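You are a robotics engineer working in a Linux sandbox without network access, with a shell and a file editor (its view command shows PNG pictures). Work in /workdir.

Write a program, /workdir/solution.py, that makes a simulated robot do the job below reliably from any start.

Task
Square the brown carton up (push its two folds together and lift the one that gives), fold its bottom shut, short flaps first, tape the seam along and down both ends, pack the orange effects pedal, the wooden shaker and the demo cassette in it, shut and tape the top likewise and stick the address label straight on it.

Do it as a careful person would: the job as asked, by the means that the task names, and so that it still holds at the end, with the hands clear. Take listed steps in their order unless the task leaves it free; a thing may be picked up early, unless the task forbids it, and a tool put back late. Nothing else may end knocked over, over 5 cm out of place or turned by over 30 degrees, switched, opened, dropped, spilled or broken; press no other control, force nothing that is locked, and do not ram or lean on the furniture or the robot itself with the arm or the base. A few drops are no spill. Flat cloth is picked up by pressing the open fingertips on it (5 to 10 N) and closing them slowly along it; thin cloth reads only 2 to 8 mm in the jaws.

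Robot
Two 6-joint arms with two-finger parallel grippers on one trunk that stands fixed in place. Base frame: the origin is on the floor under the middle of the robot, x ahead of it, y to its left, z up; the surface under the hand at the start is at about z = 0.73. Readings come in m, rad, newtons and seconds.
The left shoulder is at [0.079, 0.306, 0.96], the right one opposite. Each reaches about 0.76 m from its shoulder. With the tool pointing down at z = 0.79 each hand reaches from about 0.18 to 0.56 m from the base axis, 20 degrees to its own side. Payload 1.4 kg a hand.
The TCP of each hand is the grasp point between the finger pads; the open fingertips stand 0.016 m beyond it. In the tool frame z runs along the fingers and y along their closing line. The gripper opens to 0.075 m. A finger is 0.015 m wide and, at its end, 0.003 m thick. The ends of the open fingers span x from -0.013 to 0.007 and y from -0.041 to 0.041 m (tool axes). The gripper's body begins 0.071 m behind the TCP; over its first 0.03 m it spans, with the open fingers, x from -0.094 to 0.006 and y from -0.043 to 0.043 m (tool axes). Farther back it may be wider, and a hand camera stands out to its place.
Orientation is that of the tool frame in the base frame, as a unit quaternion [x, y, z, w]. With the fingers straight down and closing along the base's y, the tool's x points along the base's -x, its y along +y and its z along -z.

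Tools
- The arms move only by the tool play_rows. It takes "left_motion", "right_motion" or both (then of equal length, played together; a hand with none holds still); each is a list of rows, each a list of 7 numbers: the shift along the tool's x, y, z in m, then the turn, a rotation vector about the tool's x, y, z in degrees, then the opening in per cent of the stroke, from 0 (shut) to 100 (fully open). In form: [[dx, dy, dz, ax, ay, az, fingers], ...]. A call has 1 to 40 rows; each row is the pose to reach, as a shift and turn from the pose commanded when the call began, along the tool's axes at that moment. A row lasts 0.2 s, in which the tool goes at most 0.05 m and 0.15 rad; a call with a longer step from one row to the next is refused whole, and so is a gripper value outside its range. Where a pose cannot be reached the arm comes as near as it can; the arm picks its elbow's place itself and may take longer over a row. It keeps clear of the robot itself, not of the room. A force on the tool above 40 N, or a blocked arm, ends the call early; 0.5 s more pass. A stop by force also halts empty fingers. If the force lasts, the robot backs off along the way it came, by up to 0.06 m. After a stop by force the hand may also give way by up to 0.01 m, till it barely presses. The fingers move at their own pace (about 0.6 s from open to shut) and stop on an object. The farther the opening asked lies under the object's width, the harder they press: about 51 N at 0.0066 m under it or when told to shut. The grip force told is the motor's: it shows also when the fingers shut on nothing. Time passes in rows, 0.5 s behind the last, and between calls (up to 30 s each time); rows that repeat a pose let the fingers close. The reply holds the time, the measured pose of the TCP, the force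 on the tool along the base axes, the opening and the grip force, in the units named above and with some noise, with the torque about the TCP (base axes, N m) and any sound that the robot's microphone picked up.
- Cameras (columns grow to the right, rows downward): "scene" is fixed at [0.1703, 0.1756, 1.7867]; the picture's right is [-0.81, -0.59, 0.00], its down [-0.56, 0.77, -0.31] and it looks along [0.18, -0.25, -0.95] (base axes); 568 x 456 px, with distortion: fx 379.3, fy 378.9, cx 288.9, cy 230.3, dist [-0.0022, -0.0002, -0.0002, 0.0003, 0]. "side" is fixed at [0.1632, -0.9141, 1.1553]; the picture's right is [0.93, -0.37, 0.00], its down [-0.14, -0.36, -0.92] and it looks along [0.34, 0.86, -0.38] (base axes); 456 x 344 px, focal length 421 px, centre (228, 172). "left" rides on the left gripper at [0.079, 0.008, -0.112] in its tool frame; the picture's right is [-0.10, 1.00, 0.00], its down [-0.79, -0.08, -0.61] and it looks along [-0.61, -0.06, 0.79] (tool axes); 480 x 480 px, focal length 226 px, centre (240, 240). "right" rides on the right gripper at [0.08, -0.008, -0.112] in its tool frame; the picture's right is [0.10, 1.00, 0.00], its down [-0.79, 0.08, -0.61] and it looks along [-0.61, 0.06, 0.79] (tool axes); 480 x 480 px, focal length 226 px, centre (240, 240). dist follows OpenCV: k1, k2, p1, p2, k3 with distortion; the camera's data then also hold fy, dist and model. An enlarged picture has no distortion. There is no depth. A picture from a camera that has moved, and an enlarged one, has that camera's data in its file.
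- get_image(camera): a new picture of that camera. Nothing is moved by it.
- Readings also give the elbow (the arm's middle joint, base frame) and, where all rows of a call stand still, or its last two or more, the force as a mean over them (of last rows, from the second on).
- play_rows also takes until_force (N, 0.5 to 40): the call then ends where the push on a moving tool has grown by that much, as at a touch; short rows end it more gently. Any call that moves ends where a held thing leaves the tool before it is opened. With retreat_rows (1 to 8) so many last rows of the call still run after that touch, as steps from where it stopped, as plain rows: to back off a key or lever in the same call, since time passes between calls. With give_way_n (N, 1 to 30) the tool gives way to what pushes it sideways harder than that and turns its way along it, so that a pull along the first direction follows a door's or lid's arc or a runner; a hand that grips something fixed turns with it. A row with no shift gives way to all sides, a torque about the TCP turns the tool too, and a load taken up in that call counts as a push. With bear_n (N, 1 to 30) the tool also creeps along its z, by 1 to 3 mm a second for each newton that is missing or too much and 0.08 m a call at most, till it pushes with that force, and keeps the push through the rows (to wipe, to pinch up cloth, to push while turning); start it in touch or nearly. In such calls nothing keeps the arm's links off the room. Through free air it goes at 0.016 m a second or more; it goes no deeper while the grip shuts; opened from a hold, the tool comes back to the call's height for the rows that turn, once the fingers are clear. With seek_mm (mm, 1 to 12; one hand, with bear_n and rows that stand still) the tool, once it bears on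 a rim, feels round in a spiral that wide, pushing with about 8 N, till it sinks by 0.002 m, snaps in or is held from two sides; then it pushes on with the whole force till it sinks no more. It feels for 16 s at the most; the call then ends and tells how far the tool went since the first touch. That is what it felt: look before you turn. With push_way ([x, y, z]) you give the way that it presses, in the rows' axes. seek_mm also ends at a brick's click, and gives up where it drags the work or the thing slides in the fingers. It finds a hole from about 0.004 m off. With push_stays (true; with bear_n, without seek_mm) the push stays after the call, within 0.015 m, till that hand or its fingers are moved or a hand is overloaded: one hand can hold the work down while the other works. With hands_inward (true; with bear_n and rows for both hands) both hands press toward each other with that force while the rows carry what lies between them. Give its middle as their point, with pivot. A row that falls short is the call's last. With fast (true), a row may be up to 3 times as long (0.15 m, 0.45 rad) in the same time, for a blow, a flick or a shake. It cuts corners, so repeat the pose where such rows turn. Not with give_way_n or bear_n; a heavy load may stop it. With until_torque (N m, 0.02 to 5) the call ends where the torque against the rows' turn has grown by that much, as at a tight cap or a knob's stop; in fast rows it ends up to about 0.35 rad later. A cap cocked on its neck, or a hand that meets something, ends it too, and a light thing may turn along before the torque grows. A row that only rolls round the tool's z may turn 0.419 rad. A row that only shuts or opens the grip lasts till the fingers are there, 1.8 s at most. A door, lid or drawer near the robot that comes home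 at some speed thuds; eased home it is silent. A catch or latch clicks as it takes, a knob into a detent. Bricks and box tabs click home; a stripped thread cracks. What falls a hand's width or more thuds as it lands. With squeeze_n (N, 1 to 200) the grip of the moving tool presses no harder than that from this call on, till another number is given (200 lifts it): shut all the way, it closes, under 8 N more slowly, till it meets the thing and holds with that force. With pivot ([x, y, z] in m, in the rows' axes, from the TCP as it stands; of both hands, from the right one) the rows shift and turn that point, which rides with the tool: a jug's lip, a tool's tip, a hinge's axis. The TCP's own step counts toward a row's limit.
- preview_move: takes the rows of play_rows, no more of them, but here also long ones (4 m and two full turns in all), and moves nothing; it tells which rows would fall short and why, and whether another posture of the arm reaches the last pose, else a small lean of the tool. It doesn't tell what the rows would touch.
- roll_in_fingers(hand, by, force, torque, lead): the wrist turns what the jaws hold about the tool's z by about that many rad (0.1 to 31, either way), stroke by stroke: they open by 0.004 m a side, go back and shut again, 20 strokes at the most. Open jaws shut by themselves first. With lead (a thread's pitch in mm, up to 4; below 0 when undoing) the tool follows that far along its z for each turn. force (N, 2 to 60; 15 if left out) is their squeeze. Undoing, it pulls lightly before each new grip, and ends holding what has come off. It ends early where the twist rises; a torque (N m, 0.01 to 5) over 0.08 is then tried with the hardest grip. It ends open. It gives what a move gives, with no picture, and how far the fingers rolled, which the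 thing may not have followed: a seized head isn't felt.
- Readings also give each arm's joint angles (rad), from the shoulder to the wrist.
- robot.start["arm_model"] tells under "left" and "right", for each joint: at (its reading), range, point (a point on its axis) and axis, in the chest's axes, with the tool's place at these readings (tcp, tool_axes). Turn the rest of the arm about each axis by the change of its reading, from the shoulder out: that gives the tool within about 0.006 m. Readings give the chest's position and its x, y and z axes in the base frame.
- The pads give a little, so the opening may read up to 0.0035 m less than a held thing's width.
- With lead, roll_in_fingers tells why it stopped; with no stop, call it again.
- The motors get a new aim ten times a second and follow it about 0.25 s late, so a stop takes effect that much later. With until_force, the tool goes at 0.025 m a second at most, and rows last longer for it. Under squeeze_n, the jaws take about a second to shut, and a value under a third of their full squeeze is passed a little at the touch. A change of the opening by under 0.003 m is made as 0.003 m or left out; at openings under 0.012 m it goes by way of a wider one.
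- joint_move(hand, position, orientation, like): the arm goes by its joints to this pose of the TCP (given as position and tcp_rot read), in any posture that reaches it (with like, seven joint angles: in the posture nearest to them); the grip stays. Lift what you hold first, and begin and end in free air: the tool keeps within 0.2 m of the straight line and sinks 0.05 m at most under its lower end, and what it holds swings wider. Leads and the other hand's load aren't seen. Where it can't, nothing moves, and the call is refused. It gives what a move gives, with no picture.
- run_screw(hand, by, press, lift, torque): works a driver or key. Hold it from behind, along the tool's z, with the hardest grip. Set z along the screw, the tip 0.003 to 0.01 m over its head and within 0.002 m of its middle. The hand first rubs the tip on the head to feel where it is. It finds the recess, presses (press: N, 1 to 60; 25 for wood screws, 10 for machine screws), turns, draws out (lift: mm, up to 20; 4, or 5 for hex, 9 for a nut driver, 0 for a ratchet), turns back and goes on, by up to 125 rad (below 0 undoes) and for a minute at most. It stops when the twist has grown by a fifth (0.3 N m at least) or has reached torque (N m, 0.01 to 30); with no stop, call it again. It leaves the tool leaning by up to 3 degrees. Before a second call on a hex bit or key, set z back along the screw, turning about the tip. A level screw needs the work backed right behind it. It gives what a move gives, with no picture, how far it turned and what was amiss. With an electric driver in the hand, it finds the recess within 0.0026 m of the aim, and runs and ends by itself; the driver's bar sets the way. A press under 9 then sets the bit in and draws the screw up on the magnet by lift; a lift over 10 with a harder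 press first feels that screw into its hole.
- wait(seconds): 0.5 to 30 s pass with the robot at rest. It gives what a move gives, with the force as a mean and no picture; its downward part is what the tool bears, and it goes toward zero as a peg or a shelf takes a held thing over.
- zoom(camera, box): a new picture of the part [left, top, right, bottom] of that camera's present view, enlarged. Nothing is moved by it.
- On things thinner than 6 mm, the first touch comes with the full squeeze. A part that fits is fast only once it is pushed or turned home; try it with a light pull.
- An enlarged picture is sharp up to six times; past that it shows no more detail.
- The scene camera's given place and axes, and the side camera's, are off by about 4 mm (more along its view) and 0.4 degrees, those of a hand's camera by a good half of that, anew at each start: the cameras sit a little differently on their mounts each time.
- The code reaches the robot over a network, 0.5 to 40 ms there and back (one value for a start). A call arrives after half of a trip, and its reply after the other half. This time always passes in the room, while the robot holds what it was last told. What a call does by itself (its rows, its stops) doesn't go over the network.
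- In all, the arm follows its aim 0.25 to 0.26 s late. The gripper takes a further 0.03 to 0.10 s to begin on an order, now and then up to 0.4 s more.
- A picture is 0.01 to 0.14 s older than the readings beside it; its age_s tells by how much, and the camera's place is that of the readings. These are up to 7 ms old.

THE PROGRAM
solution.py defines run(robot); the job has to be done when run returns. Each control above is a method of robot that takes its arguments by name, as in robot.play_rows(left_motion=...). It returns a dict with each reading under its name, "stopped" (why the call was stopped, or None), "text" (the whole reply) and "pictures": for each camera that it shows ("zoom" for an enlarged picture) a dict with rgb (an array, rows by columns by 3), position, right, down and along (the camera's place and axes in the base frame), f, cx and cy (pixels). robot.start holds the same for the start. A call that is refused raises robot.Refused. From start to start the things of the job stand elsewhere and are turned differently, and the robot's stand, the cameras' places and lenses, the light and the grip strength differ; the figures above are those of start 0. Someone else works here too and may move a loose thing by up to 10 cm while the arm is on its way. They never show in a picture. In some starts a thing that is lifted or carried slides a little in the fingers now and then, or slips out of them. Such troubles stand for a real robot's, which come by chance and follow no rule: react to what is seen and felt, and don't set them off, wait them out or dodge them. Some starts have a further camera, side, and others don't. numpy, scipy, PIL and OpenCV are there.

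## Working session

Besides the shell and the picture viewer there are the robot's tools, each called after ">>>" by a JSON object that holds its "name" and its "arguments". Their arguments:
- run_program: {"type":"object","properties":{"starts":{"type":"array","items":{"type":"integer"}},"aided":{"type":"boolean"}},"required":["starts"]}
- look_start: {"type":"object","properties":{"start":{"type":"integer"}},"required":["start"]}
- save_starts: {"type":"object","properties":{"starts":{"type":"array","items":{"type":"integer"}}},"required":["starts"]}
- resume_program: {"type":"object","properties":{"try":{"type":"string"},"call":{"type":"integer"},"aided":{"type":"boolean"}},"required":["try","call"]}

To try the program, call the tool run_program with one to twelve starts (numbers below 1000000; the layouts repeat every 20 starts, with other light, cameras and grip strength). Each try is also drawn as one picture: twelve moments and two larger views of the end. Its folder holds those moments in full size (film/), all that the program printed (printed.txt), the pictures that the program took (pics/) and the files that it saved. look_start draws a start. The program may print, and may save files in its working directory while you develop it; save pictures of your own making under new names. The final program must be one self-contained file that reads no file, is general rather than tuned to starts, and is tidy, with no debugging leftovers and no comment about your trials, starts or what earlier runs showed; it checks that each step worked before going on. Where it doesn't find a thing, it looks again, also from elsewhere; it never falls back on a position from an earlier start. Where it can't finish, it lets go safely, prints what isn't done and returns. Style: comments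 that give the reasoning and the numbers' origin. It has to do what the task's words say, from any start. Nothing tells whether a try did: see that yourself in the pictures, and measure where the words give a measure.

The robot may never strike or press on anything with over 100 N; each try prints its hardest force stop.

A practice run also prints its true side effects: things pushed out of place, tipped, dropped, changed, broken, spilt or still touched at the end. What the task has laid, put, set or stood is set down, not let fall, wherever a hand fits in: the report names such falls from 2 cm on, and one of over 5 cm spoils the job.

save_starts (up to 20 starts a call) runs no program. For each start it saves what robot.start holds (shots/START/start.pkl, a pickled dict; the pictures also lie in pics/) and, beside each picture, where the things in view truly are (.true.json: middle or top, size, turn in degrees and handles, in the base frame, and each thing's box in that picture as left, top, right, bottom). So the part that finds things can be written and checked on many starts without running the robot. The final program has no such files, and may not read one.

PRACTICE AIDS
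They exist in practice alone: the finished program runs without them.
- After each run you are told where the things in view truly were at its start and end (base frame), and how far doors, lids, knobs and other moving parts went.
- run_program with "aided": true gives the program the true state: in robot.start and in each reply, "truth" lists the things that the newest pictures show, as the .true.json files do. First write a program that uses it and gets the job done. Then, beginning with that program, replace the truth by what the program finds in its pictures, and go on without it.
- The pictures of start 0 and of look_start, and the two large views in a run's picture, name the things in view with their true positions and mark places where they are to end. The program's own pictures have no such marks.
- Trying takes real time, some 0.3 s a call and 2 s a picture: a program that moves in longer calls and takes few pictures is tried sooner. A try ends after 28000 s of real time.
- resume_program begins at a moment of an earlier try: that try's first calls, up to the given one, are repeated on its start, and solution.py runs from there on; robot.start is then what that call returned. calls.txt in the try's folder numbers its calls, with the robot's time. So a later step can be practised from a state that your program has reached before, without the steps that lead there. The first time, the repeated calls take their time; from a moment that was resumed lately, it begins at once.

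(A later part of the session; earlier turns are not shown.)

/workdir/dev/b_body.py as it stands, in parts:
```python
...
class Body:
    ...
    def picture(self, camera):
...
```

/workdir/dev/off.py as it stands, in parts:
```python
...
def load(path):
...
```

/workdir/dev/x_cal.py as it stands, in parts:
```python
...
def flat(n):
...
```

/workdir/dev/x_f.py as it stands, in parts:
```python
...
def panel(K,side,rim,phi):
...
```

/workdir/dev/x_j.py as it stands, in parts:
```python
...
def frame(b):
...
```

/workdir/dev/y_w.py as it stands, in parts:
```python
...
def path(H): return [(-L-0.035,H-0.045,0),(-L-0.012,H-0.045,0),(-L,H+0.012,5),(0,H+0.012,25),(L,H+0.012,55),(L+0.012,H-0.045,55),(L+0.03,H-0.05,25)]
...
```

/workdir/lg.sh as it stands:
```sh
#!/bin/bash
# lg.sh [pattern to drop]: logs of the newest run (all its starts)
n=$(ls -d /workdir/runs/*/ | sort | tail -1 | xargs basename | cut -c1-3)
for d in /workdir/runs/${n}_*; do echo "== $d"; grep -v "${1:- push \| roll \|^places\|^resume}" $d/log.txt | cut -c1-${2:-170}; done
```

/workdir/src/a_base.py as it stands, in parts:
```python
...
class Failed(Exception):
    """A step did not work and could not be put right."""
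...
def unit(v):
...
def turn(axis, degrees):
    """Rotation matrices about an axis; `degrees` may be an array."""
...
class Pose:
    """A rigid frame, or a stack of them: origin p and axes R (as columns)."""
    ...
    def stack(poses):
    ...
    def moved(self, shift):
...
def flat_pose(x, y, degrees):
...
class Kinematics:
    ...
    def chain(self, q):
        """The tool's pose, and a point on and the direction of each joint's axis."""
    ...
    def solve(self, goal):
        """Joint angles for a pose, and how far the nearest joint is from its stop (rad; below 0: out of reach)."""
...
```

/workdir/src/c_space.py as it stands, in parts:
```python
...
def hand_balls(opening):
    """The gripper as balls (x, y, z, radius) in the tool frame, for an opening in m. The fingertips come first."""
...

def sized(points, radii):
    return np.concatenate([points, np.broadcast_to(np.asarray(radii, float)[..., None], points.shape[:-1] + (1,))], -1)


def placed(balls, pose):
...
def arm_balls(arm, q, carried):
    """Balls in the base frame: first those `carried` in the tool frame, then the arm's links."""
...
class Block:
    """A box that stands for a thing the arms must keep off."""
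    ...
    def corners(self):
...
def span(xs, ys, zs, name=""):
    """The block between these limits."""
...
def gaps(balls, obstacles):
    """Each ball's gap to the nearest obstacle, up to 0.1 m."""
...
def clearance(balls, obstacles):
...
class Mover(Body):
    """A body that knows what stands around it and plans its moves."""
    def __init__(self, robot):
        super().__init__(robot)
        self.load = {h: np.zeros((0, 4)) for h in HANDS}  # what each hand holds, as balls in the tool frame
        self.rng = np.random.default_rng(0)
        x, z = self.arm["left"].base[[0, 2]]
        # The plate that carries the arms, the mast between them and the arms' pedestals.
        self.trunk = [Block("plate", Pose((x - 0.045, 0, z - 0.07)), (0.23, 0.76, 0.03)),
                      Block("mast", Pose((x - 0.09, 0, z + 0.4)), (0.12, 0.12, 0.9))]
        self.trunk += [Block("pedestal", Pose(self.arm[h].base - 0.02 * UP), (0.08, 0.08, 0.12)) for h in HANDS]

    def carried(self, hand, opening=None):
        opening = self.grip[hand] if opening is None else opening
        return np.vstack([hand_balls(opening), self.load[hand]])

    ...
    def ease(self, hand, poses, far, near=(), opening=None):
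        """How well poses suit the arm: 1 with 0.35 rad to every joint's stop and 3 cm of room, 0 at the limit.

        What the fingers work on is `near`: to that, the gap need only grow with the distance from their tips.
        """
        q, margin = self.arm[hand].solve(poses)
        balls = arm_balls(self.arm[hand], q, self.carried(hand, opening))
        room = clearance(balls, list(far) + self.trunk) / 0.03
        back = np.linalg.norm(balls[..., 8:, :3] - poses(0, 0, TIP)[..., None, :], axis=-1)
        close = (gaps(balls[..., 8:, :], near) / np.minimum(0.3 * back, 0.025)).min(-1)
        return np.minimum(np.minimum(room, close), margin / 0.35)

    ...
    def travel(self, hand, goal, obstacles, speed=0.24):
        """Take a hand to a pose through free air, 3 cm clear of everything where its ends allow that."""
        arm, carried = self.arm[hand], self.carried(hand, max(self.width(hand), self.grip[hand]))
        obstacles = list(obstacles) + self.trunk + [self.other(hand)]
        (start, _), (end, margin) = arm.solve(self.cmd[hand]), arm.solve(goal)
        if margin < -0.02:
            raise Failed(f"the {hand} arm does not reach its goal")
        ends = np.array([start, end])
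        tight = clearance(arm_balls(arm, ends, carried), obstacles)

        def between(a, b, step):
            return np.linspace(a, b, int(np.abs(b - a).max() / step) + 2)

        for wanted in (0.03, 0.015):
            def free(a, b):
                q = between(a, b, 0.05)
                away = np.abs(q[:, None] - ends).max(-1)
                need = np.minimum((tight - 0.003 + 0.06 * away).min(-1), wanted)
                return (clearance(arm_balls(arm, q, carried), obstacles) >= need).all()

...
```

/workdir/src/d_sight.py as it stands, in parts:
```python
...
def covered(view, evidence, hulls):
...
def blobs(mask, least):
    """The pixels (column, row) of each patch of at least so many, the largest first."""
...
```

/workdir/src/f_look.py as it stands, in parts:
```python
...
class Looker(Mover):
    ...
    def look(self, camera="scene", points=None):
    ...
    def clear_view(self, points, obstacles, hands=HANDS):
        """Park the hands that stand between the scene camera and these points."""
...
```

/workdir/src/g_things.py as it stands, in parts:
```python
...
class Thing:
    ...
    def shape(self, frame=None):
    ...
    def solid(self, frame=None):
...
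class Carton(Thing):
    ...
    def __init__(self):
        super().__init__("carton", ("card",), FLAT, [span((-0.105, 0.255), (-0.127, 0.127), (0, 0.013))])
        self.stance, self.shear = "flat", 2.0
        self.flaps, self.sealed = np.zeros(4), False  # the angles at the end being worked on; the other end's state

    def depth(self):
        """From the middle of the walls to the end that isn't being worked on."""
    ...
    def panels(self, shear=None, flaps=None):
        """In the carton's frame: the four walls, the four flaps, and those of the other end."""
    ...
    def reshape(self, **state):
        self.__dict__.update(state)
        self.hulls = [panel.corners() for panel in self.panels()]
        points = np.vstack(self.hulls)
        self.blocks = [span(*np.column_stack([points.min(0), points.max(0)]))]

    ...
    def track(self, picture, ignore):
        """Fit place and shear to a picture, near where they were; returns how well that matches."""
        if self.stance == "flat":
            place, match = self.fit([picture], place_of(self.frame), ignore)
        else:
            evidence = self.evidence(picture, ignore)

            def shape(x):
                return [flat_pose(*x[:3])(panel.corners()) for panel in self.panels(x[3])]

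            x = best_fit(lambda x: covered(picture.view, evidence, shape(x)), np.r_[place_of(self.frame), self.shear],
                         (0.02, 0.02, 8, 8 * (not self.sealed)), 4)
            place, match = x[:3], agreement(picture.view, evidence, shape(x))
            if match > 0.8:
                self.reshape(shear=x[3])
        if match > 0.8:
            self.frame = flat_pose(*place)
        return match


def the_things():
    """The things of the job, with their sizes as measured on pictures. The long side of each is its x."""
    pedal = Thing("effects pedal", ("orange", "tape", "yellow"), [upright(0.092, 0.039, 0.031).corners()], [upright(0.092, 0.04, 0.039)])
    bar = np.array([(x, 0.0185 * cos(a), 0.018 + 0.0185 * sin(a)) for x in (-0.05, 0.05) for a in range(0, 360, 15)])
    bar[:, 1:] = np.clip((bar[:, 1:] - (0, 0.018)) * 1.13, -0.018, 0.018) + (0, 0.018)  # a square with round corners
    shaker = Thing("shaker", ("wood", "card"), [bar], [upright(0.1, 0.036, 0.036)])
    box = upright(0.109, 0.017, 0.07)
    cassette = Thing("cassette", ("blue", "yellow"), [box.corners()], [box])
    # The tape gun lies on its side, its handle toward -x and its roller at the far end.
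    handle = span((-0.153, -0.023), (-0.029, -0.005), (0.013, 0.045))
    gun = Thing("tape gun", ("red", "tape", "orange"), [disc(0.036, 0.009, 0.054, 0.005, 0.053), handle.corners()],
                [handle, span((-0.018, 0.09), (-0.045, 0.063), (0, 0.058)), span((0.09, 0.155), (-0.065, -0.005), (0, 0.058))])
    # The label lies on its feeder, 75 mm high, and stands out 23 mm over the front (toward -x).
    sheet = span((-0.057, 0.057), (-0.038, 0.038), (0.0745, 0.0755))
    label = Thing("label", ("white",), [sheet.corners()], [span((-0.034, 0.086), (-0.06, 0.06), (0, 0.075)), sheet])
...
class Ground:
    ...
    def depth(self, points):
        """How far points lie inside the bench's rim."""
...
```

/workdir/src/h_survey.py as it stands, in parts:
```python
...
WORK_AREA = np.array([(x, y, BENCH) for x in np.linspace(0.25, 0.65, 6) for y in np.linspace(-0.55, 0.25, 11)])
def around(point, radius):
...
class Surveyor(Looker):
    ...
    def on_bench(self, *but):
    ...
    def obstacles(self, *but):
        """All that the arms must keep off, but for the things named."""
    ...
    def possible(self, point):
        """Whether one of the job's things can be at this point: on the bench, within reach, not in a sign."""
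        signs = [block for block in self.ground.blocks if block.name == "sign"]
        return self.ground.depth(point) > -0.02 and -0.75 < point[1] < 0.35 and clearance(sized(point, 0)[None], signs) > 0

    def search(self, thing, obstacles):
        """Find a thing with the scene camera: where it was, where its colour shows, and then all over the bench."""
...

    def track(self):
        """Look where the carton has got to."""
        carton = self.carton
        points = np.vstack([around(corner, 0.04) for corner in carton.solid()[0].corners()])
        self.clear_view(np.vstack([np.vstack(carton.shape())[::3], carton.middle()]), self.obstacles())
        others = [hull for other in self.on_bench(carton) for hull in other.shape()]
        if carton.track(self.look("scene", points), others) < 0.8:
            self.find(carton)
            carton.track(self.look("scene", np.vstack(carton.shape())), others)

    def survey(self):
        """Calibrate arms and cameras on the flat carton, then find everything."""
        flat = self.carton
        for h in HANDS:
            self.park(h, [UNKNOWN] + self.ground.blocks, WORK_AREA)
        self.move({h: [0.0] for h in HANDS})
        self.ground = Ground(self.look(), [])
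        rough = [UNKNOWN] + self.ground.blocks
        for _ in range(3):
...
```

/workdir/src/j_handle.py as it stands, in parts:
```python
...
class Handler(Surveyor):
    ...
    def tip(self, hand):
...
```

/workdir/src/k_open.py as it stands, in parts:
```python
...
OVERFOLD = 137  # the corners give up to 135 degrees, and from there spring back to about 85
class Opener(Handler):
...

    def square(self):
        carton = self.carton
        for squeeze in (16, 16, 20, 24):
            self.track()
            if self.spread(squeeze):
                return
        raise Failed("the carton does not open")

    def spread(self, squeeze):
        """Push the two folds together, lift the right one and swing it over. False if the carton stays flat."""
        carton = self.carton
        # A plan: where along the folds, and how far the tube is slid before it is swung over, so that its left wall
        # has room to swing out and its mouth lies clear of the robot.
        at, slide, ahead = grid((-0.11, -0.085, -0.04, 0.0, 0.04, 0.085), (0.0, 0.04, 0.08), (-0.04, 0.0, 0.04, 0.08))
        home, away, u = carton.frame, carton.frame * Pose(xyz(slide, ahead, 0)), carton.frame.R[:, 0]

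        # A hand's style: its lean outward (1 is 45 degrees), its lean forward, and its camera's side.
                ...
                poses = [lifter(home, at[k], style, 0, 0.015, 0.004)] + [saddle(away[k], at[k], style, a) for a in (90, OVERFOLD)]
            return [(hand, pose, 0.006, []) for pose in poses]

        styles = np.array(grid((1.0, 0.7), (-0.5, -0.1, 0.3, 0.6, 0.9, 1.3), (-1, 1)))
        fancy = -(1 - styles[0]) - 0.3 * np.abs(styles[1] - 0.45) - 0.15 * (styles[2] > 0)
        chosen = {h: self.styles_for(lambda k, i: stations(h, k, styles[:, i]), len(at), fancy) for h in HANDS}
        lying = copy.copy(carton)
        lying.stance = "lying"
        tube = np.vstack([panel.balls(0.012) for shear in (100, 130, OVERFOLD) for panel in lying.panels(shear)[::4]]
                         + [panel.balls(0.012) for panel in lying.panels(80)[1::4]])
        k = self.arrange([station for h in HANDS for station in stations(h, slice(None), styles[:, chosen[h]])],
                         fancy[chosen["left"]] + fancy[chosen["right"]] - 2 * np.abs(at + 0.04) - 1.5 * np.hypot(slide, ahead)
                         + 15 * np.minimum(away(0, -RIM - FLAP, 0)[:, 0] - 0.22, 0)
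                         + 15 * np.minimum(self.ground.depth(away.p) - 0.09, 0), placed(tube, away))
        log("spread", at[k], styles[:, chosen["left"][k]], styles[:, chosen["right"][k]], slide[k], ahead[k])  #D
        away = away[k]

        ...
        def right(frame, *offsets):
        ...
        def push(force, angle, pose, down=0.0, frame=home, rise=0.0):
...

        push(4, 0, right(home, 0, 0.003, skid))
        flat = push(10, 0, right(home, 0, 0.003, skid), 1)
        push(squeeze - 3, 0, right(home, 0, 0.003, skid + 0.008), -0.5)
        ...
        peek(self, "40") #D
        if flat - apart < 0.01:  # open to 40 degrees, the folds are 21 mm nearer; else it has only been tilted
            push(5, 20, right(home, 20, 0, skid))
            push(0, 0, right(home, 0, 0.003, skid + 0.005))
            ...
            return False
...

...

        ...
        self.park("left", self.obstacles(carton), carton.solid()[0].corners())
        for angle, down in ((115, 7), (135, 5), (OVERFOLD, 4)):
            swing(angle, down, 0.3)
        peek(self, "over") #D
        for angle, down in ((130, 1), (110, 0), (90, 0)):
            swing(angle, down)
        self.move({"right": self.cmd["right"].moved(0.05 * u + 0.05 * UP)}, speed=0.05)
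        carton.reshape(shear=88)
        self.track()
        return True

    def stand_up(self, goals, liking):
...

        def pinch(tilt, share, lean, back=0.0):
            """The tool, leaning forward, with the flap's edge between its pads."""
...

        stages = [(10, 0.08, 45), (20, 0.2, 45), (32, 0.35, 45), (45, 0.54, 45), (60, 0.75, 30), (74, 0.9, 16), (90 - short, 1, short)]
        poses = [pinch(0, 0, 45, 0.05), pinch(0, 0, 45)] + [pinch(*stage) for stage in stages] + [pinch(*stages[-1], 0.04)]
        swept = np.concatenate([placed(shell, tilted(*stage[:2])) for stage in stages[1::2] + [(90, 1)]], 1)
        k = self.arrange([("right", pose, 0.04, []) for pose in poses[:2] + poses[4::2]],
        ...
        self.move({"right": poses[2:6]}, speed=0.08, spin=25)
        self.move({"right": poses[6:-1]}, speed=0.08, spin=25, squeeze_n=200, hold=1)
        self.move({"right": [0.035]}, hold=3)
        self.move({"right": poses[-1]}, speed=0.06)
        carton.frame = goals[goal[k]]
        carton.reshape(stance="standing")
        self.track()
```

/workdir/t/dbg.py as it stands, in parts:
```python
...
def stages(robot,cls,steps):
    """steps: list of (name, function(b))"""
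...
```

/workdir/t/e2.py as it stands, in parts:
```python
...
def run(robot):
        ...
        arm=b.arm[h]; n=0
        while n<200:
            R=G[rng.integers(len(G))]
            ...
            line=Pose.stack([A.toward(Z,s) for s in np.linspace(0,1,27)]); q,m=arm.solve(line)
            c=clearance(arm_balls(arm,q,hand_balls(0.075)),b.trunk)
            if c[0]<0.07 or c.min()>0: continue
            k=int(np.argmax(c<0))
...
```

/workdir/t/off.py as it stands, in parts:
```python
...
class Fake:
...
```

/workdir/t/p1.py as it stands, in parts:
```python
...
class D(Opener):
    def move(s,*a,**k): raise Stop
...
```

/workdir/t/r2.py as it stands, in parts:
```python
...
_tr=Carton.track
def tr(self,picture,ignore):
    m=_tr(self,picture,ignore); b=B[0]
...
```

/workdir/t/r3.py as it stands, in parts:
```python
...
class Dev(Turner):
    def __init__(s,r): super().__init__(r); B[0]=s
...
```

>>> {"name": "run_program", "arguments": {"starts": [9], "aided": true}}

```text
start 9: the simulator could not run this start; take another
```

```bash
cd /workdir; ./lg.sh "^left_\|^right_\|^chest" 400
```

```text
== /workdir/runs/066_start9grep: /workdir/runs/066_start9/log.txt: No such file or directory
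```

```bash
cd /workdir; ls runs/066_start9; cd t; timeout 100 python3 - <<'E'
from off import *
import builtins
import e2
class R(Fake):
    n=0
    def preview_move(s,**k):
        s.n+=1
        if s.n%100==1: print(s.n,time.time()-t0,np.round(list(k.values())[0],2))
        return {'text':''}
e2.log=lambda *a:None; e2.keep=lambda *a:None
t0=time.time(); e2.run(R(9))
E
```

```text
pics
printed.txt
solution.py
```

```bash
cd /workdir; cat > go.sh <<'E'
#!/bin/bash
# go.sh module [seconds] : make solution.py a stub that runs t/<module>.run, with a watchdog
cat > /workdir/solution.py <<EOT
import sys, os, threading
sys.path[:0]=['/workdir/t','/workdir/src']
sys.dont_write_bytecode=True
_t=threading.Timer(${2:-1500},lambda: os._exit(3)); _t.daemon=True; _t.start()
from $1 import run
EOT
E
cd t; python3 - <<'E'
s=open('e2.py').read()
s=s.replace("while n<200:","for _ in range(6000):\n            if n>=200: break").replace("c=clearance(arm_balls(arm,q,hand_balls(0.075)),b.trunk)","c=clearance(arm_balls(arm,q,hand_balls(0.075))[:,np.r_[:69,70:76,77,78]],b.trunk)").replace("c[0]<0.07","c[0]<0.05")
open('e2.py','w').write(s)
E
timeout 100 python3 - <<'E'
from off import *
import e2
class R(Fake):
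    n=0
    def preview_move(s,**k):
        s.n+=1
        if s.n%100==1: print(s.n,time.time()-t0,np.round(list(k.values())[0],2))
        return {'text':''}
e2.log=lambda *a:None; e2.keep=lambda *a:None
t0=time.time(); r=R(9); e2.run(r); print(r.n,time.time()-t0, len(hand_balls(0)))
E
```

```text
1 0.03047466278076172 [[ -0.07  -0.25   0.08 -14.66 -50.31  55.74   0.  ]
 [  0.03  -0.25   0.09 -14.66 -50.31  55.74   0.  ]]
101 6.6366050243377686 [[ -0.07  -0.36  -0.01 -16.87 -66.88  93.69   0.  ]
 [  0.11  -0.41   0.01 -16.87 -66.88  93.69   0.  ]]
201 12.406943798065186 [[ -0.05  -0.1    0.19   2.69 -40.4  -28.77   0.  ]
 [  0.05  -0.11   0.2    2.69 -40.4  -28.77   0.  ]]
301 18.862526893615723 [[ -0.07   0.11   0.15 -61.07   0.74 -40.66   0.  ]
 [  0.15   0.18   0.18 -61.07   0.74 -40.66   0.  ]]
400 25.250573873519897 68
```

```bash
cd /workdir; ./go.sh e2 500
```

```text
(no output)
```

>>> {"name": "run_program", "arguments": {"starts": [9], "aided": true}}

```text
start 9: the program ran to its end; ended at 39 s after 400 calls; force stops 0; side effects: none; picture: runs/067_start9/film.png
truly, at the start (base frame, m): brown carton middle [0.375, -0.185, 0.732], turned -90.0 degrees; orange effects pedal middle [0.564, -0.095, 0.749], turned -102.0 degrees; brown carton inside top [0.33, -0.185, 0.808], turned -90.0 degrees; wooden shaker middle [0.364, 0.108, 0.748], turned -13.0 degrees; demo cassette middle [0.565, -0.26, 0.765], turned -88.0 degrees; address label middle [0.5, 0.055, 0.805], turned -90.0 degrees; woofer middle [0.315, 0.365, 0.759], turned -90.0 degrees; brass thumb nut middle [0.295, 0.463, 0.737], turned -90.0 degrees; brass thumb nut middle [0.35, 0.463, 0.737], turned -90.0 degrees; woofer ring middle [0.315, 0.245, 0.735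], turned -90.0 degrees; plywood frame middle [0.49, 0.385, 0.742], turned 0.0 degrees; brown carton left bottom flap middle [0.29, -0.155, 0.738], turned to 0.0 degrees (shut 90.0, open 0.0); brown carton front bottom flap middle [0.286, -0.185, 0.732], turned to 0.0 degrees (shut 90.0, open 0.0); brown carton left wall middle [0.375, -0.155, 0.738], turned to 2.0 degrees (shut 90.0, open 0.0); brown carton back bottom flap middle [0.286, -0.335, 0.741], turned to 0.0 degrees (shut 90.0, open 0.0); brown carton back wall middle [0.375, -0.335, 0.741], turned to 178.0 degrees (shut 90.0, open 0.0)
truly, at the end (base frame, m): brown carton middle [0.375, -0.185, 0.732], turned -90.0 degrees; orange effects pedal middle [0.564, -0.095, 0.749], turned -102.0 degrees; brown carton inside top [0.33, -0.185, 0.808], turned -90.0 degrees; wooden shaker middle [0.364, 0.108, 0.748], turned -13.0 degrees; demo cassette middle [0.565, -0.26, 0.765], turned -88.0 degrees; address label middle [0.5, 0.055, 0.805], turned -90.0 degrees; woofer middle [0.315, 0.365, 0.759], turned -90.0 degrees; brass thumb nut middle [0.295, 0.463, 0.737], turned -90.0 degrees; brass thumb nut middle [0.35, 0.463, 0.737], turned -90.0 degrees; woofer ring middle [0.315, 0.245, 0.735], turned -90.0 degrees; plywood frame middle [0.49, 0.385, 0.742], turned 0.0 degrees; brown carton left bottom flap middle [0.29, -0.155, 0.738], turned to 0.0 degrees (shut 90.0, open 0.0); brown carton front bottom flap middle [0.286, -0.185, 0.732], turned to 0.0 degrees (shut 90.0, open 0.0); brown carton left wall middle [0.375, -0.155, 0.738], turned to 2.0 degrees (shut 90.0, open 0.0); brown carton back bottom flap middle [0.286, -0.335, 0.741], turned to 0.0 degrees (shut 90.0, open 0.0); brown carton back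 wall middle [0.375, -0.335, 0.741], turned to 178.0 degrees (shut 90.0, open 0.0)
truly, parts that move: brown carton left bottom flap turns from 90 (shut) to 0 (open) degrees: 0 at the start, 0 to 0 on the way, 0 at the end; brown carton front bottom flap turns from 90 (shut) to 0 (open) degrees: 0 at the start, 0 to 0 on the way, 0 at the end; brown carton left wall turns from 90 (shut) to 0 (open) degrees: 2 at the start, 2 to 2 on the way, 2 at the end; brown carton back bottom flap turns from 90 (shut) to 0 (open) degrees: 0 at the start, 0 to 0 on the way, 0 at the end; brown carton back wall turns from 90 (shut) to 0 (open) degrees: 178 at the start, 178 to 178 on the way, 178 at the end
```

```bash
cd /workdir; ./lg.sh "^left_\|^right_\|^chest" 400
```

```text
== /workdir/runs/067_start9
every row is in reach
left hand would fall short: row 2 (row 2: the arm would meet the robot's body; short by 0.068 m and 0.0 rad; no clear posture reaches the last pose from here; it does with the tool turned by [-0.384, 0.349, -0.052] rad about the base axes)
every row is in reach
right hand would fall short: row 2 (row 2: the arm would meet the robot's body; short by 0.037 m and 0.0 rad; no clear posture reaches the last pose from here; it does with the tool turned by [-0.192, 0.087, -0.157] rad about the base axes)
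every row is in reach
every row is in reach
```

```bash
cd /workdir/t; cat > a1.py <<'E'
from off import *
out,start=pickle.load(open('/workdir/runs/067_start9/prev.pkl','rb')); b=Mover(Fake(start))
import collections
print(collections.Counter(re.sub(r'[-\d.]+','#',t)[:110] for *_,t in out).most_common(8))
S=[]
for h,A,Z,w,t in out:
    m=re.search(r"short: row 2 \(row 2: the arm would meet the robot's body; short by ([\d.]+)",t)
    if m: P=Z.moved(float(m.group(1))*unit(A.p-Z.p)); S.append((h,b.arm[h].solve(P)[0],w*0.00075,1))
    elif 'every row' in t: S.append((h,b.arm[h].solve(Z)[0],w*0.00075,0))
pickle.dump(S,open('/workdir/v/self.pkl','wb'))
G=collections.defaultdict(list)
for h,q,w,hit in S:
    B=arm_balls(b.arm[h],q,hand_balls(w)); g=gaps(B,b.trunk); g[[68,75,76]]=1; i=g.argmin()
    G[(int(i) if i>=48 else 0,hit)].append(round(g[i]*1000))
for k in sorted(G): print(k,sorted(G[k]) if k[1] else len(G[k]))
print(b.arm['left'].base,[ (k.frame.p,k.half) for k in b.trunk[:1]])
E
timeout 100 python3 a1.py
```

```text
[('every row is in reach', 196), ("left hand would fall short: row # (row #: the arm would meet the robot's body; short by # m and # rad; no clea", 100), ("right hand would fall short: row # (row #: the arm would meet the robot's body; short by # m and # rad; no cle", 100), ('left hand would fall short: row #, # (row #: the arm would meet the other arm; short by # m and # rad; no clea', 2), ('right hand would fall short: row #, # (row #: joint # at its end (# is at the shoulder); short by # m and # ra', 2)]
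(0, 0) 48
(0, 1) [-1, 0, 2, 3, 4, 4, 5, 5, 5, 5, 6, 7, 8, 8, 9, 9, 12, 12, 12, 13, 14, 15, 16, 16, 16, 17, 17, 18, 19, 20, 21, 22, 22, 23, 27, 39, 40, 40, 41, 42, 43, 43, 47, 54, 56, 62, 71]
(48, 0) 1
(48, 1) [17, 20, 27, 28, 30, 32, 32, 33, 54]
(49, 0) 6
(49, 1) [11, 18, 28, 32]
(50, 0) 1
(51, 0) 1
(51, 1) [24, 32, 37]
(53, 0) 1
(53, 1) [22, 30, 30, 30, 73]
(54, 0) 6
(54, 1) [69, 75]
(55, 0) 5
(55, 1) [-4, 5, 13, 22, 29, 40]
(60, 1) [5]
(61, 0) 1
(61, 1) [11]
(62, 0) 1
(62, 1) [22, 60]
(65, 0) 1
(66, 0) 1
(67, 0) 102
(67, 1) [-2, -2, -2, -1, -1, -1, -1, 0, 2, 2, 3, 3, 3, 3, 4, 5, 5, 5, 5, 5, 5, 6, 6, 6, 6, 6, 7, 7, 7, 7, 7, 7, 7, 7, 8, 8, 9, 9, 9, 9, 9, 9, 10, 11, 11, 11, 11, 11, 12, 13, 13, 13, 13, 14, 14, 14, 15, 15, 16, 16, 16, 18, 19, 19, 19, 19, 20, 20, 20, 21, 21, 22, 22, 22, 23, 23, 23, 23, 24, 25, 25, 25, 26, 26, 27, 27, 27, 27, 28, 28, 28, 29, 30, 30, 31, 31, 31, 32, 32, 32, 33, 35, 36, 36, 38, 43, 43, 43, 44, 48, 49, 53, 61, 65, 66, 78]
(72, 0) 1
(72, 1) [44, 75]
(73, 0) 4
(73, 1) [39, 49]
(74, 0) 3
(77, 0) 13
[0.0601 0.3    0.9601] [(array([0.0151, 0.    , 0.8901]), array([0.115, 0.38 , 0.015]))]
```

```bash
cd /workdir/t; cat > a2.py <<'E'
from off import *
S=pickle.load(open('/workdir/v/self.pkl','rb')); b=Mover(Fake(9))
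im=np.full((2,500,1000,3),255,np.uint8)
px=lambda a,c:(int(a),int(c))
B=np.array([np.delete(arm_balls(b.arm[h],q,hand_balls(w)),[68,75,76],0) for h,q,w,hit in S]); hit=np.array([s[3] for s in S])>0
def model(x): return [span((-0.2,x[0]),(-x[1],x[1]),(x[2],x[3])),span((-0.2,x[4]),(-x[5],x[5]),(0.6,x[6]))]
def res(x):
    g=clearance(B,model(x)+b.trunk[1:])
    return np.r_[g[hit],np.minimum(g[~hit],0)]
best=None
for x0 in ([.14,.39,.86,.92,.16,.2,.9],[.14,.39,.8,.92,.16,.1,1.1],[.14,.39,.8,.92,.12,.3,.8],[.14,.39,.84,.92,.18,.12,.95]):
    r=optimize.least_squares(res,x0,loss='soft_l1',f_scale=0.01,diff_step=1e-2); e=res(r.x); print(r.x,round(r.cost,4),np.percentile(e[:hit.sum()]*1000,[0,5,25,50,75,95,100]).round(),np.percentile(e[hit.sum():]*1000,[0,5,25]).round())
    if best is None or r.cost<best.cost: best=r
g=gaps(B,model(best.x)+b.trunk[1:])
for k in np.flatnonzero(hit&(g.min(1)>0.022)):
    i=g[k].argmin(); print(S[k][0][0],i,(B[k,i]*1000).round(),round(g[k,i]*1000),S[k][2],S[k][1].round(1))
E
timeout 100 python3 a2.py
```

```text
[ 0.1229  0.3794 -0.7704  0.9105  0.1629  0.4441  0.8615] 0.0133 [-40. -11.  -2.   5.  16.  30.  38.] [-14.  -7.  -3.]
[   0.1658 1086.2907    0.7931    0.8617    0.1274   -0.0492   -0.5957] 0.0129 [-17. -13.  -3.   4.  15.  30.  37.] [-11.  -6.  -1.]
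[ 0.1632  0.457  -0.3101  0.8624 -0.1727  1.3412  0.8   ] 0.0136 [-40. -11.  -3.   5.  16.  30.  37.] [-14.  -7.  -1.]
[ 0.1629  0.4455 -1.3817  0.8621  0.1246 -0.0859  0.905 ] 0.0133 [-40. -11.  -2.   5.  16.  30.  38.] [-14.  -7.  -2.]
l 49 [120. 377. 982.  14.] 28 0.0 [-1.2 -0.6  2.6  1.   1.3  0.7]
l 28 [190. 103. 890.  10.] 27 0.0 [ 1.1 -0.4  2.8  0.2  2.   1.7]
l 0 [191. 269. 790.   2.] 23 0.0 [-0.   0.3  2.4  0.8  1.2 -0.9]
l 3 [202. 299. 814.   2.] 35 0.0 [-0.4  0.3  2.3  1.   1.5  1.2]
l 31 [196. 403. 886.  10.] 28 0.0 [-0.5 -0.5  2.8  0.6  1.7  1.3]
l 51 [ 125.  354. 1025.   14.] 24 0.0 [-0.9 -0.8  2.5  1.2  1.3  1. ]
l 67 [150. 284. 950.  22.] 28 0.075 [ 0.1 -0.6  2.6  0.5  2.2  0.4]
l 28 [203. 144. 789.  10.] 27 0.0 [0.4 0.5 2.5 0.3 1.1 1.1]
l 48 [ 141.  317. 1016.   14.] 30 0.0 [-0.2 -0.8  2.5  1.1  1.5 -0.8]
l 55 [ 138.  342. 1021.   14.] 29 0.0 [ 0.  -0.9  2.5  1.2  1.7  1.8]
l 0 [187. 364. 877.   2.] 25 0.0 [-0.3 -0.8  2.7  0.9  1.5 -1.1]
l 40 [141. 273. 979.  15.] 25 0.075 [ 0.2 -0.6  2.5  1.1  1.7 -0.6]
l 51 [150. 351. 978.  14.] 37 0.0 [-0.8 -0.3  2.5  1.2  1.1  1. ]
l 48 [ 136.  304. 1030.   14.] 33 0.0 [-0.1 -0.8  2.4  1.2  1.4 -0.9]
l 1 [202. 337. 794.   2.] 35 0.0 [ 0.3  0.5  2.3  0.9  1.8 -1.1]
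l 49 [ 146.  257. 1001.   14.] 32 0.0 [ 0.2 -0.7  2.5  1.1  1.5  1.2]
r 51 [ 143. -288. 1027.   14.] 37 0.0 [-0.1 -0.8  2.5  1.3  1.1 -1.9]
r 54 [ 206. -320.  843.   14.] 27 0.0 [-0.2  0.6  2.4  0.8  0.9  1.6]
r 48 [ 146. -303.  983.   14.] 32 0.0 [-0.6 -0.5  2.6  1.1  0.9  0.6]
r 0 [ 194. -189.  861.    2.] 27 0.0 [-0.3  0.5  2.5  0.9  0.7  0.2]
r 47 [181. -73. 904.  15.] 30 0.0 [ 1.1 -0.2  2.8 -0.2  2.1 -1.2]
r 2 [ 190. -288.  794.    2.] 23 0.0 [-0.1  0.3  2.4  0.8  1.2 -1. ]
r 53 [ 143. -258. 1007.   14.] 30 0.0 [ 0.4 -0.9  2.6  1.1  1.7 -1.5]
r 28 [ 201. -334.  783.   10.] 27 0.0 [ 0.2  0.7  2.4  0.6  2.  -0.5]
r 49 [ 203. -287.  824.   14.] 23 0.0 [ 0.5  0.8  2.4  0.7  2.4 -0.5]
r 44 [ 138. -284.  977.   15.] 23 0.075 [-0.3 -0.6  2.5  1.2  0.9 -1.6]
r 37 [ 199. -150.  887.   13.] 29 0.0 [ 0.7 -0.4  2.8  0.3  1.3 -1. ]
r 0 [ 191. -229.  788.    2.] 24 0.0 [0.2 0.3 2.4 0.8 1.5 0.9]
r 48 [ 198. -273.  881.   14.] 24 0.0 [-0.2  0.5  2.5  0.8  0.7  0.5]
r 48 [  93. -378. 1016.   14.] 27 0.0 [-1.6 -0.5  2.5  1.3  1.1  0.7]
r 48 [ 145. -264. 1010.   14.] 32 0.0 [ 0.5 -0.7  2.5  1.2  2.1  1.5]
r 0 [ 192. -235.  802.    2.] 25 0.0 [0.  0.2 2.5 0.8 1.4 0.8]
r 53 [ 144. -254. 1004.   14.] 30 0.0 [ 0.4 -0.8  2.6  1.1  1.7 -1.4]
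r 67 [ 146. -283.  971.   22.] 24 0.075 [ 0.  -0.5  2.5  0.6  1.8  0.2]
r 5 [ 199. -407.  876.    2.] 34 0.0 [-0.7 -0.6  2.7  0.8  1.7  1.1]
```

```bash
cd /workdir/t; cat > a3.py <<'E'
from off import *
S=pickle.load(open('/workdir/v/self.pkl','rb')); b=Mover(Fake(9))
hit=np.array([s[3] for s in S])>0
T=Pose.stack([b.arm[h].chain(q)[0] for h,q,w,_ in S]); side=np.array([1 if s[0]=='left' else -1 for s in S])
L=np.array([arm_balls(b.arm[h],q,hand_balls(w))[[72,73,74,77,78]] for h,q,w,_ in S])
def model(x): return [span((-0.2,x[0]),(-x[1],x[1]),(0.3,x[2])),span((-0.2,x[3]),(-0.38,0.38),(0.3,x[4]))]+[Block('p',Pose((0.06,s*0.3,0.94)),(2*x[5],2*x[5],2*x[6])) for s in (1,-1)]
def G(x):
    own=x[7:].reshape(-1,4)
    return gaps(np.concatenate([placed(own,T),L],1),model(x))
x0=np.r_[.165,.44,.862,.125,.905,.04,.06, 0,0,0,.03, -.02,0,-.04,.05, -.044,0,-.09,.07, .085,0,-.126,.022, -.044,0,-.15,.03]
def res(x):
    g=G(x).min(1); return np.r_[g[hit],np.minimum(g[~hit],0),(x-x0)*0.15]
r=optimize.least_squares(res,x0,loss='soft_l1',f_scale=0.005,diff_step=None); x=r.x; g=G(x).min(1)
print(x[:7],'\n',x[7:].reshape(-1,4)); print(np.percentile(g[hit]*1000,[0,5,25,50,75,95,100]).round(),np.percentile(g[~hit]*1000,[0,5,25]).round(),np.bincount(G(x).argmin(1)[hit]))
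E
timeout 200 python3 a3.py
```

```text
[0.1381 0.3983 0.8421 0.1221 0.8434 0.0275 0.0446] 
 [[ 0.     -0.      0.      0.03  ]
 [-0.0269 -0.0006 -0.0382  0.0868]
 [-0.0373  0.     -0.0649  0.0963]
 [ 0.0879  0.0005 -0.1215  0.0414]
 [-0.044   0.     -0.15    0.03  ]]
[-66.  -9.  -2.   1.   6.  12.  32.] [-18.  -9.   2.] [ 0 50 72 78]
```

```bash
cd /workdir; python3 - <<'E'
p='src/c_space.py'; s=open(p).read()
s=s.replace('''def sized(points''','''# The robot keeps its hands off its own body by a coarser shape. These balls were fitted to what preview_move refuses.
GUARD = np.array([(-0.027, 0, -0.038, 0.087), (-0.037, 0, -0.065, 0.096), (0.088, 0, -0.122, 0.041)])


def sized(points''')
s=s.replace('''for h in HANDS]

    def carried''','''for h in HANDS]
        self.core = [span((-0.2, x + 0.078), (-0.4, 0.4), (0, z - 0.117))]  # what GUARD has to stay off
        self.core += [Block("pedestal", Pose(self.arm[h].base - 0.02 * UP), (0.055, 0.055, 0.09)) for h in HANDS]

    def carried''')
s=s.replace("room = clearance(balls, list(far) + self.trunk) / 0.03","room = np.minimum(clearance(balls, list(far) + self.trunk), clearance(placed(GUARD, poses), self.core)) / 0.03")
s=s.replace('''        ends = np.array([start, end])
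        tight = clearance(arm_balls(arm, ends, carried), obstacles)
''','''
        def room(q):
            return np.minimum(clearance(arm_balls(arm, q, carried), obstacles),
                              clearance(placed(GUARD, arm.chain(q)[0]), self.core) + 0.015)

        ends = np.array([start, end])
        tight = room(ends)
''')
s=s.replace("return (clearance(arm_balls(arm, q, carried), obstacles) >= need).all()","return (room(q) >= need).all()")
open(p,'w').write(s)

p='src/g_things.py'; s=open(p).read()
s=s.replace('''        self.hulls = [panel.corners() for panel in self.panels()]
''','''        self.hulls = FLAT if self.stance == "flat" else [panel.corners() for panel in self.panels()]
''')
s=s.replace('''        super().__init__("carton", ("card",), FLAT, [span((-0.105, 0.255), (-0.127, 0.127), (0, 0.013))])
        self.stance, self.shear = "flat", 2.0
        self.flaps, self.sealed = np.zeros(4), False  # the angles at the end being worked on; the other end's state
''','''        super().__init__("carton", ("card",), FLAT, [])
        # The angle between the walls, those of the flaps at the end being worked on, and the other end's state.
        self.reshape(stance="flat", shear=88.0, flaps=np.zeros(4), sealed=False)
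''')
s=s.replace('''            self.frame = flat_pose(*place)
        return match

''','''            self.frame = flat_pose(*place)
        return match

    def guesses(self, picture, stances, allowed, ignore):
        """(match, a carton) for each of these stances on each large patch of card in a picture."""
        view, evidence = picture.view, self.evidence(picture, ignore)
        patches = [pixels for pixels in blobs(ndimage.binary_opening(evidence > 0, iterations=2), 2000)
                   if allowed(view.hit(pixels.mean(0), BENCH + 0.08))]
        for pixels, stance in itertools.product(patches[:2], stances):
            other = copy.copy(self)
            other.reshape(stance=stance, shear=85.0)
            middle = np.vstack(other.hulls).mean(0)
            point = view.hit(pixels.mean(0), BENCH + middle[2])
            frames = [flat_pose(*(point - turn(UP, angle) @ middle)[:2], angle) for angle in range(-165, 0, 15)]
            other.frame = max(frames, key=lambda frame: covered(view, evidence, other.shape(frame)))
            yield other.track(picture, ignore), other

''')
open(p,'w').write(s)

p='src/h_survey.py'; s=open(p).read()
a=s.index("    def track(self):"); b=s.index("    def survey(self)")
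s=s[:a]+'''    def track(self, *stances):
        """Look where the carton has got to. If it isn't as expected, it may also be in one of these other stances."""
        carton = self.carton
        others = [hull for other in self.on_bench(carton) for hull in other.shape()]

        def close_look():
            self.clear_view(np.vstack([np.vstack(carton.shape())[::3], carton.middle()]), self.obstacles())
            points = np.vstack([around(corner, 0.04) for corner in carton.solid()[0].corners()])
            return carton.track(self.look("scene", points), others)

        if close_look() > 0.93:
            return
        self.clear_view(WORK_AREA, self.obstacles())
        wide = self.look("scene", around(carton.middle(), 0.38))
        guesses = list(carton.guesses(wide, (carton.stance,) + stances, self.possible, others))
        if guesses:
            carton.__dict__.update(max(guesses, key=lambda guess: guess[0])[1].__dict__)
        if close_look() < 0.82:
            raise Failed("the carton does not lie or stand as it should")

'''+s[b:]
s=s.replace('''        return self.ground.depth(point) > -0.02 and -0.75 < point[1] < 0.35 and clearance(sized(point, 0)[None], signs) > 0''',
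'''        reach = min(np.linalg.norm(point - arm.base) for arm in self.arm.values())
        return self.ground.depth(point) > -0.02 and reach < 0.78 and point[1] < 0.35 and clearance(sized(point, 0)[None], signs) > 0''')
open(p,'w').write(s)

p='src/k_open.py'; s=open(p).read()
a=s.index("    def square(self):"); b=s.index("    def spread(self")
s=s[:a]+'''    def square(self):
        """Open the flat carton to a tube; a harder squeeze is tried if it stays flat."""
        for squeeze in (16, 16, 20, 20, 24):
            self.track()
            if self.spread(squeeze):
                self.track("flat")
                if self.carton.stance == "lying":
                    return
        raise Failed("the carton does not open")

'''+s[b:]
s=s.replace('''        if flat - apart < 0.01:  # open to 40 degrees, the folds are 21 mm nearer; else it has only been tilted
''','''        # Open to 40 degrees, the folds are 21 mm nearer. Else it has only been tilted, or a finger has slid over its fold.
        if not 0.01 < flat - apart < 0.035 or self.tip("left")[2] > BENCH + 0.015:
''')
s=s.replace('''        push(4, 0, right(home, 0, 0.003, skid))
''','''        push(4, 0, right(home, 0, 0.003, skid), 0.5)
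''')
s=s.replace("for angle, down in ((115, 7), (135, 5), (OVERFOLD, 4)):","for angle, down in ((115, 7), (127, 5), (OVERFOLD, 5)):").replace("for angle, down in ((130, 1), (110, 0), (90, 0)):","for angle, down in ((120, 1), (105, 0), (88, 0)):")
s=s.replace("for shear in (100, 130, OVERFOLD)","for shear in (100, OVERFOLD)")
s=s.replace('''        carton.reshape(shear=88)
        self.track()
        return True''','''        carton.reshape(shear=85)
        return True''')
s=s.replace('''[pinch(*stage) for stage in stages] + [pinch(*stages[-1], 0.04)]''','''[pinch(*stage) for stage in stages]
        poses += [pinch(90, 1, short), pinch(90, 1, short, 0.04)]''')
s=s.replace('''        self.move({"right": poses[6:-1]}, speed=0.08, spin=25, squeeze_n=200, hold=1)
        self.move({"right": [0.035]}, hold=3)
        self.move({"right": poses[-1]}, speed=0.06)
''','''        self.move({"right": poses[6:-2]}, speed=0.08, spin=25, squeeze_n=200, hold=1)
        self.move({"right": [0.03] * 3 + poses[-2:]}, speed=0.06)
''')
s=s.replace('''        carton.reshape(stance="standing")
        self.track()''','''        carton.reshape(stance="standing")
        self.track("lying")''')
open(p,'w').write(s)
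E
sed -i 's/^def stand(b): .*/def stand(b):\n    for _ in range(3):\n        if b.carton.stance=="lying": b.stand_up(*b.work_places((T1,T2)))/' t/r3.py
sed -i 's/^def tr(self,picture,ignore):/def tr(self,picture,ignore):\n    if self is not B[0].carton: return _tr(self,picture,ignore)/' t/r2.py
cd t; timeout 250 python3 p1.py 9 5 13 16 11 14 2>&1 | cut -c1-150
```

```text
-- 9 arrange 29 0.35 1.08 [1.0, 1.0, 1.0, 1.0, 1.0]
spread -0.04 [ 1.   0.3 -1. ] [ 1.   0.6 -1. ] 0.04 0.0
-- 5 arrange 29 0.37 1.09 [1.0, 1.0, 1.0, 1.0, 1.0]
spread -0.04 [ 1.   0.6 -1. ] [ 1.   0.6 -1. ] 0.04 0.0
-- 13 arrange 70 0.57 0.45 [0.6, 0.7, 1.0, 1.0, 1.0]
the tape gun can't be moved
-- 16 arrange 62 0.4 0.32 [0.4, 1.0, 0.43, 1.0, 1.0]
shift tape gun right -3.88 [ 0.44 -0.64 10.  ] [ 0.66 -0.1  45.  ]
-- 11 arrange 29 0.22 0.87 [0.71, 0.56, 0.37, 0.9, 1.0]
spread -0.04 [ 0.7  0.6 -1. ] [ 0.7 -0.5 -1. ] 0.04 0.0
-- 14 arrange 21 0.24 0.17 [0.24, 0.79, 1.0, 1.0, 0.39]
shift effects pedal left 2.45 [ 0.265 -0.007 25.   ] [ 0.26  0.04 30.  ]
1.9886736869812012
```

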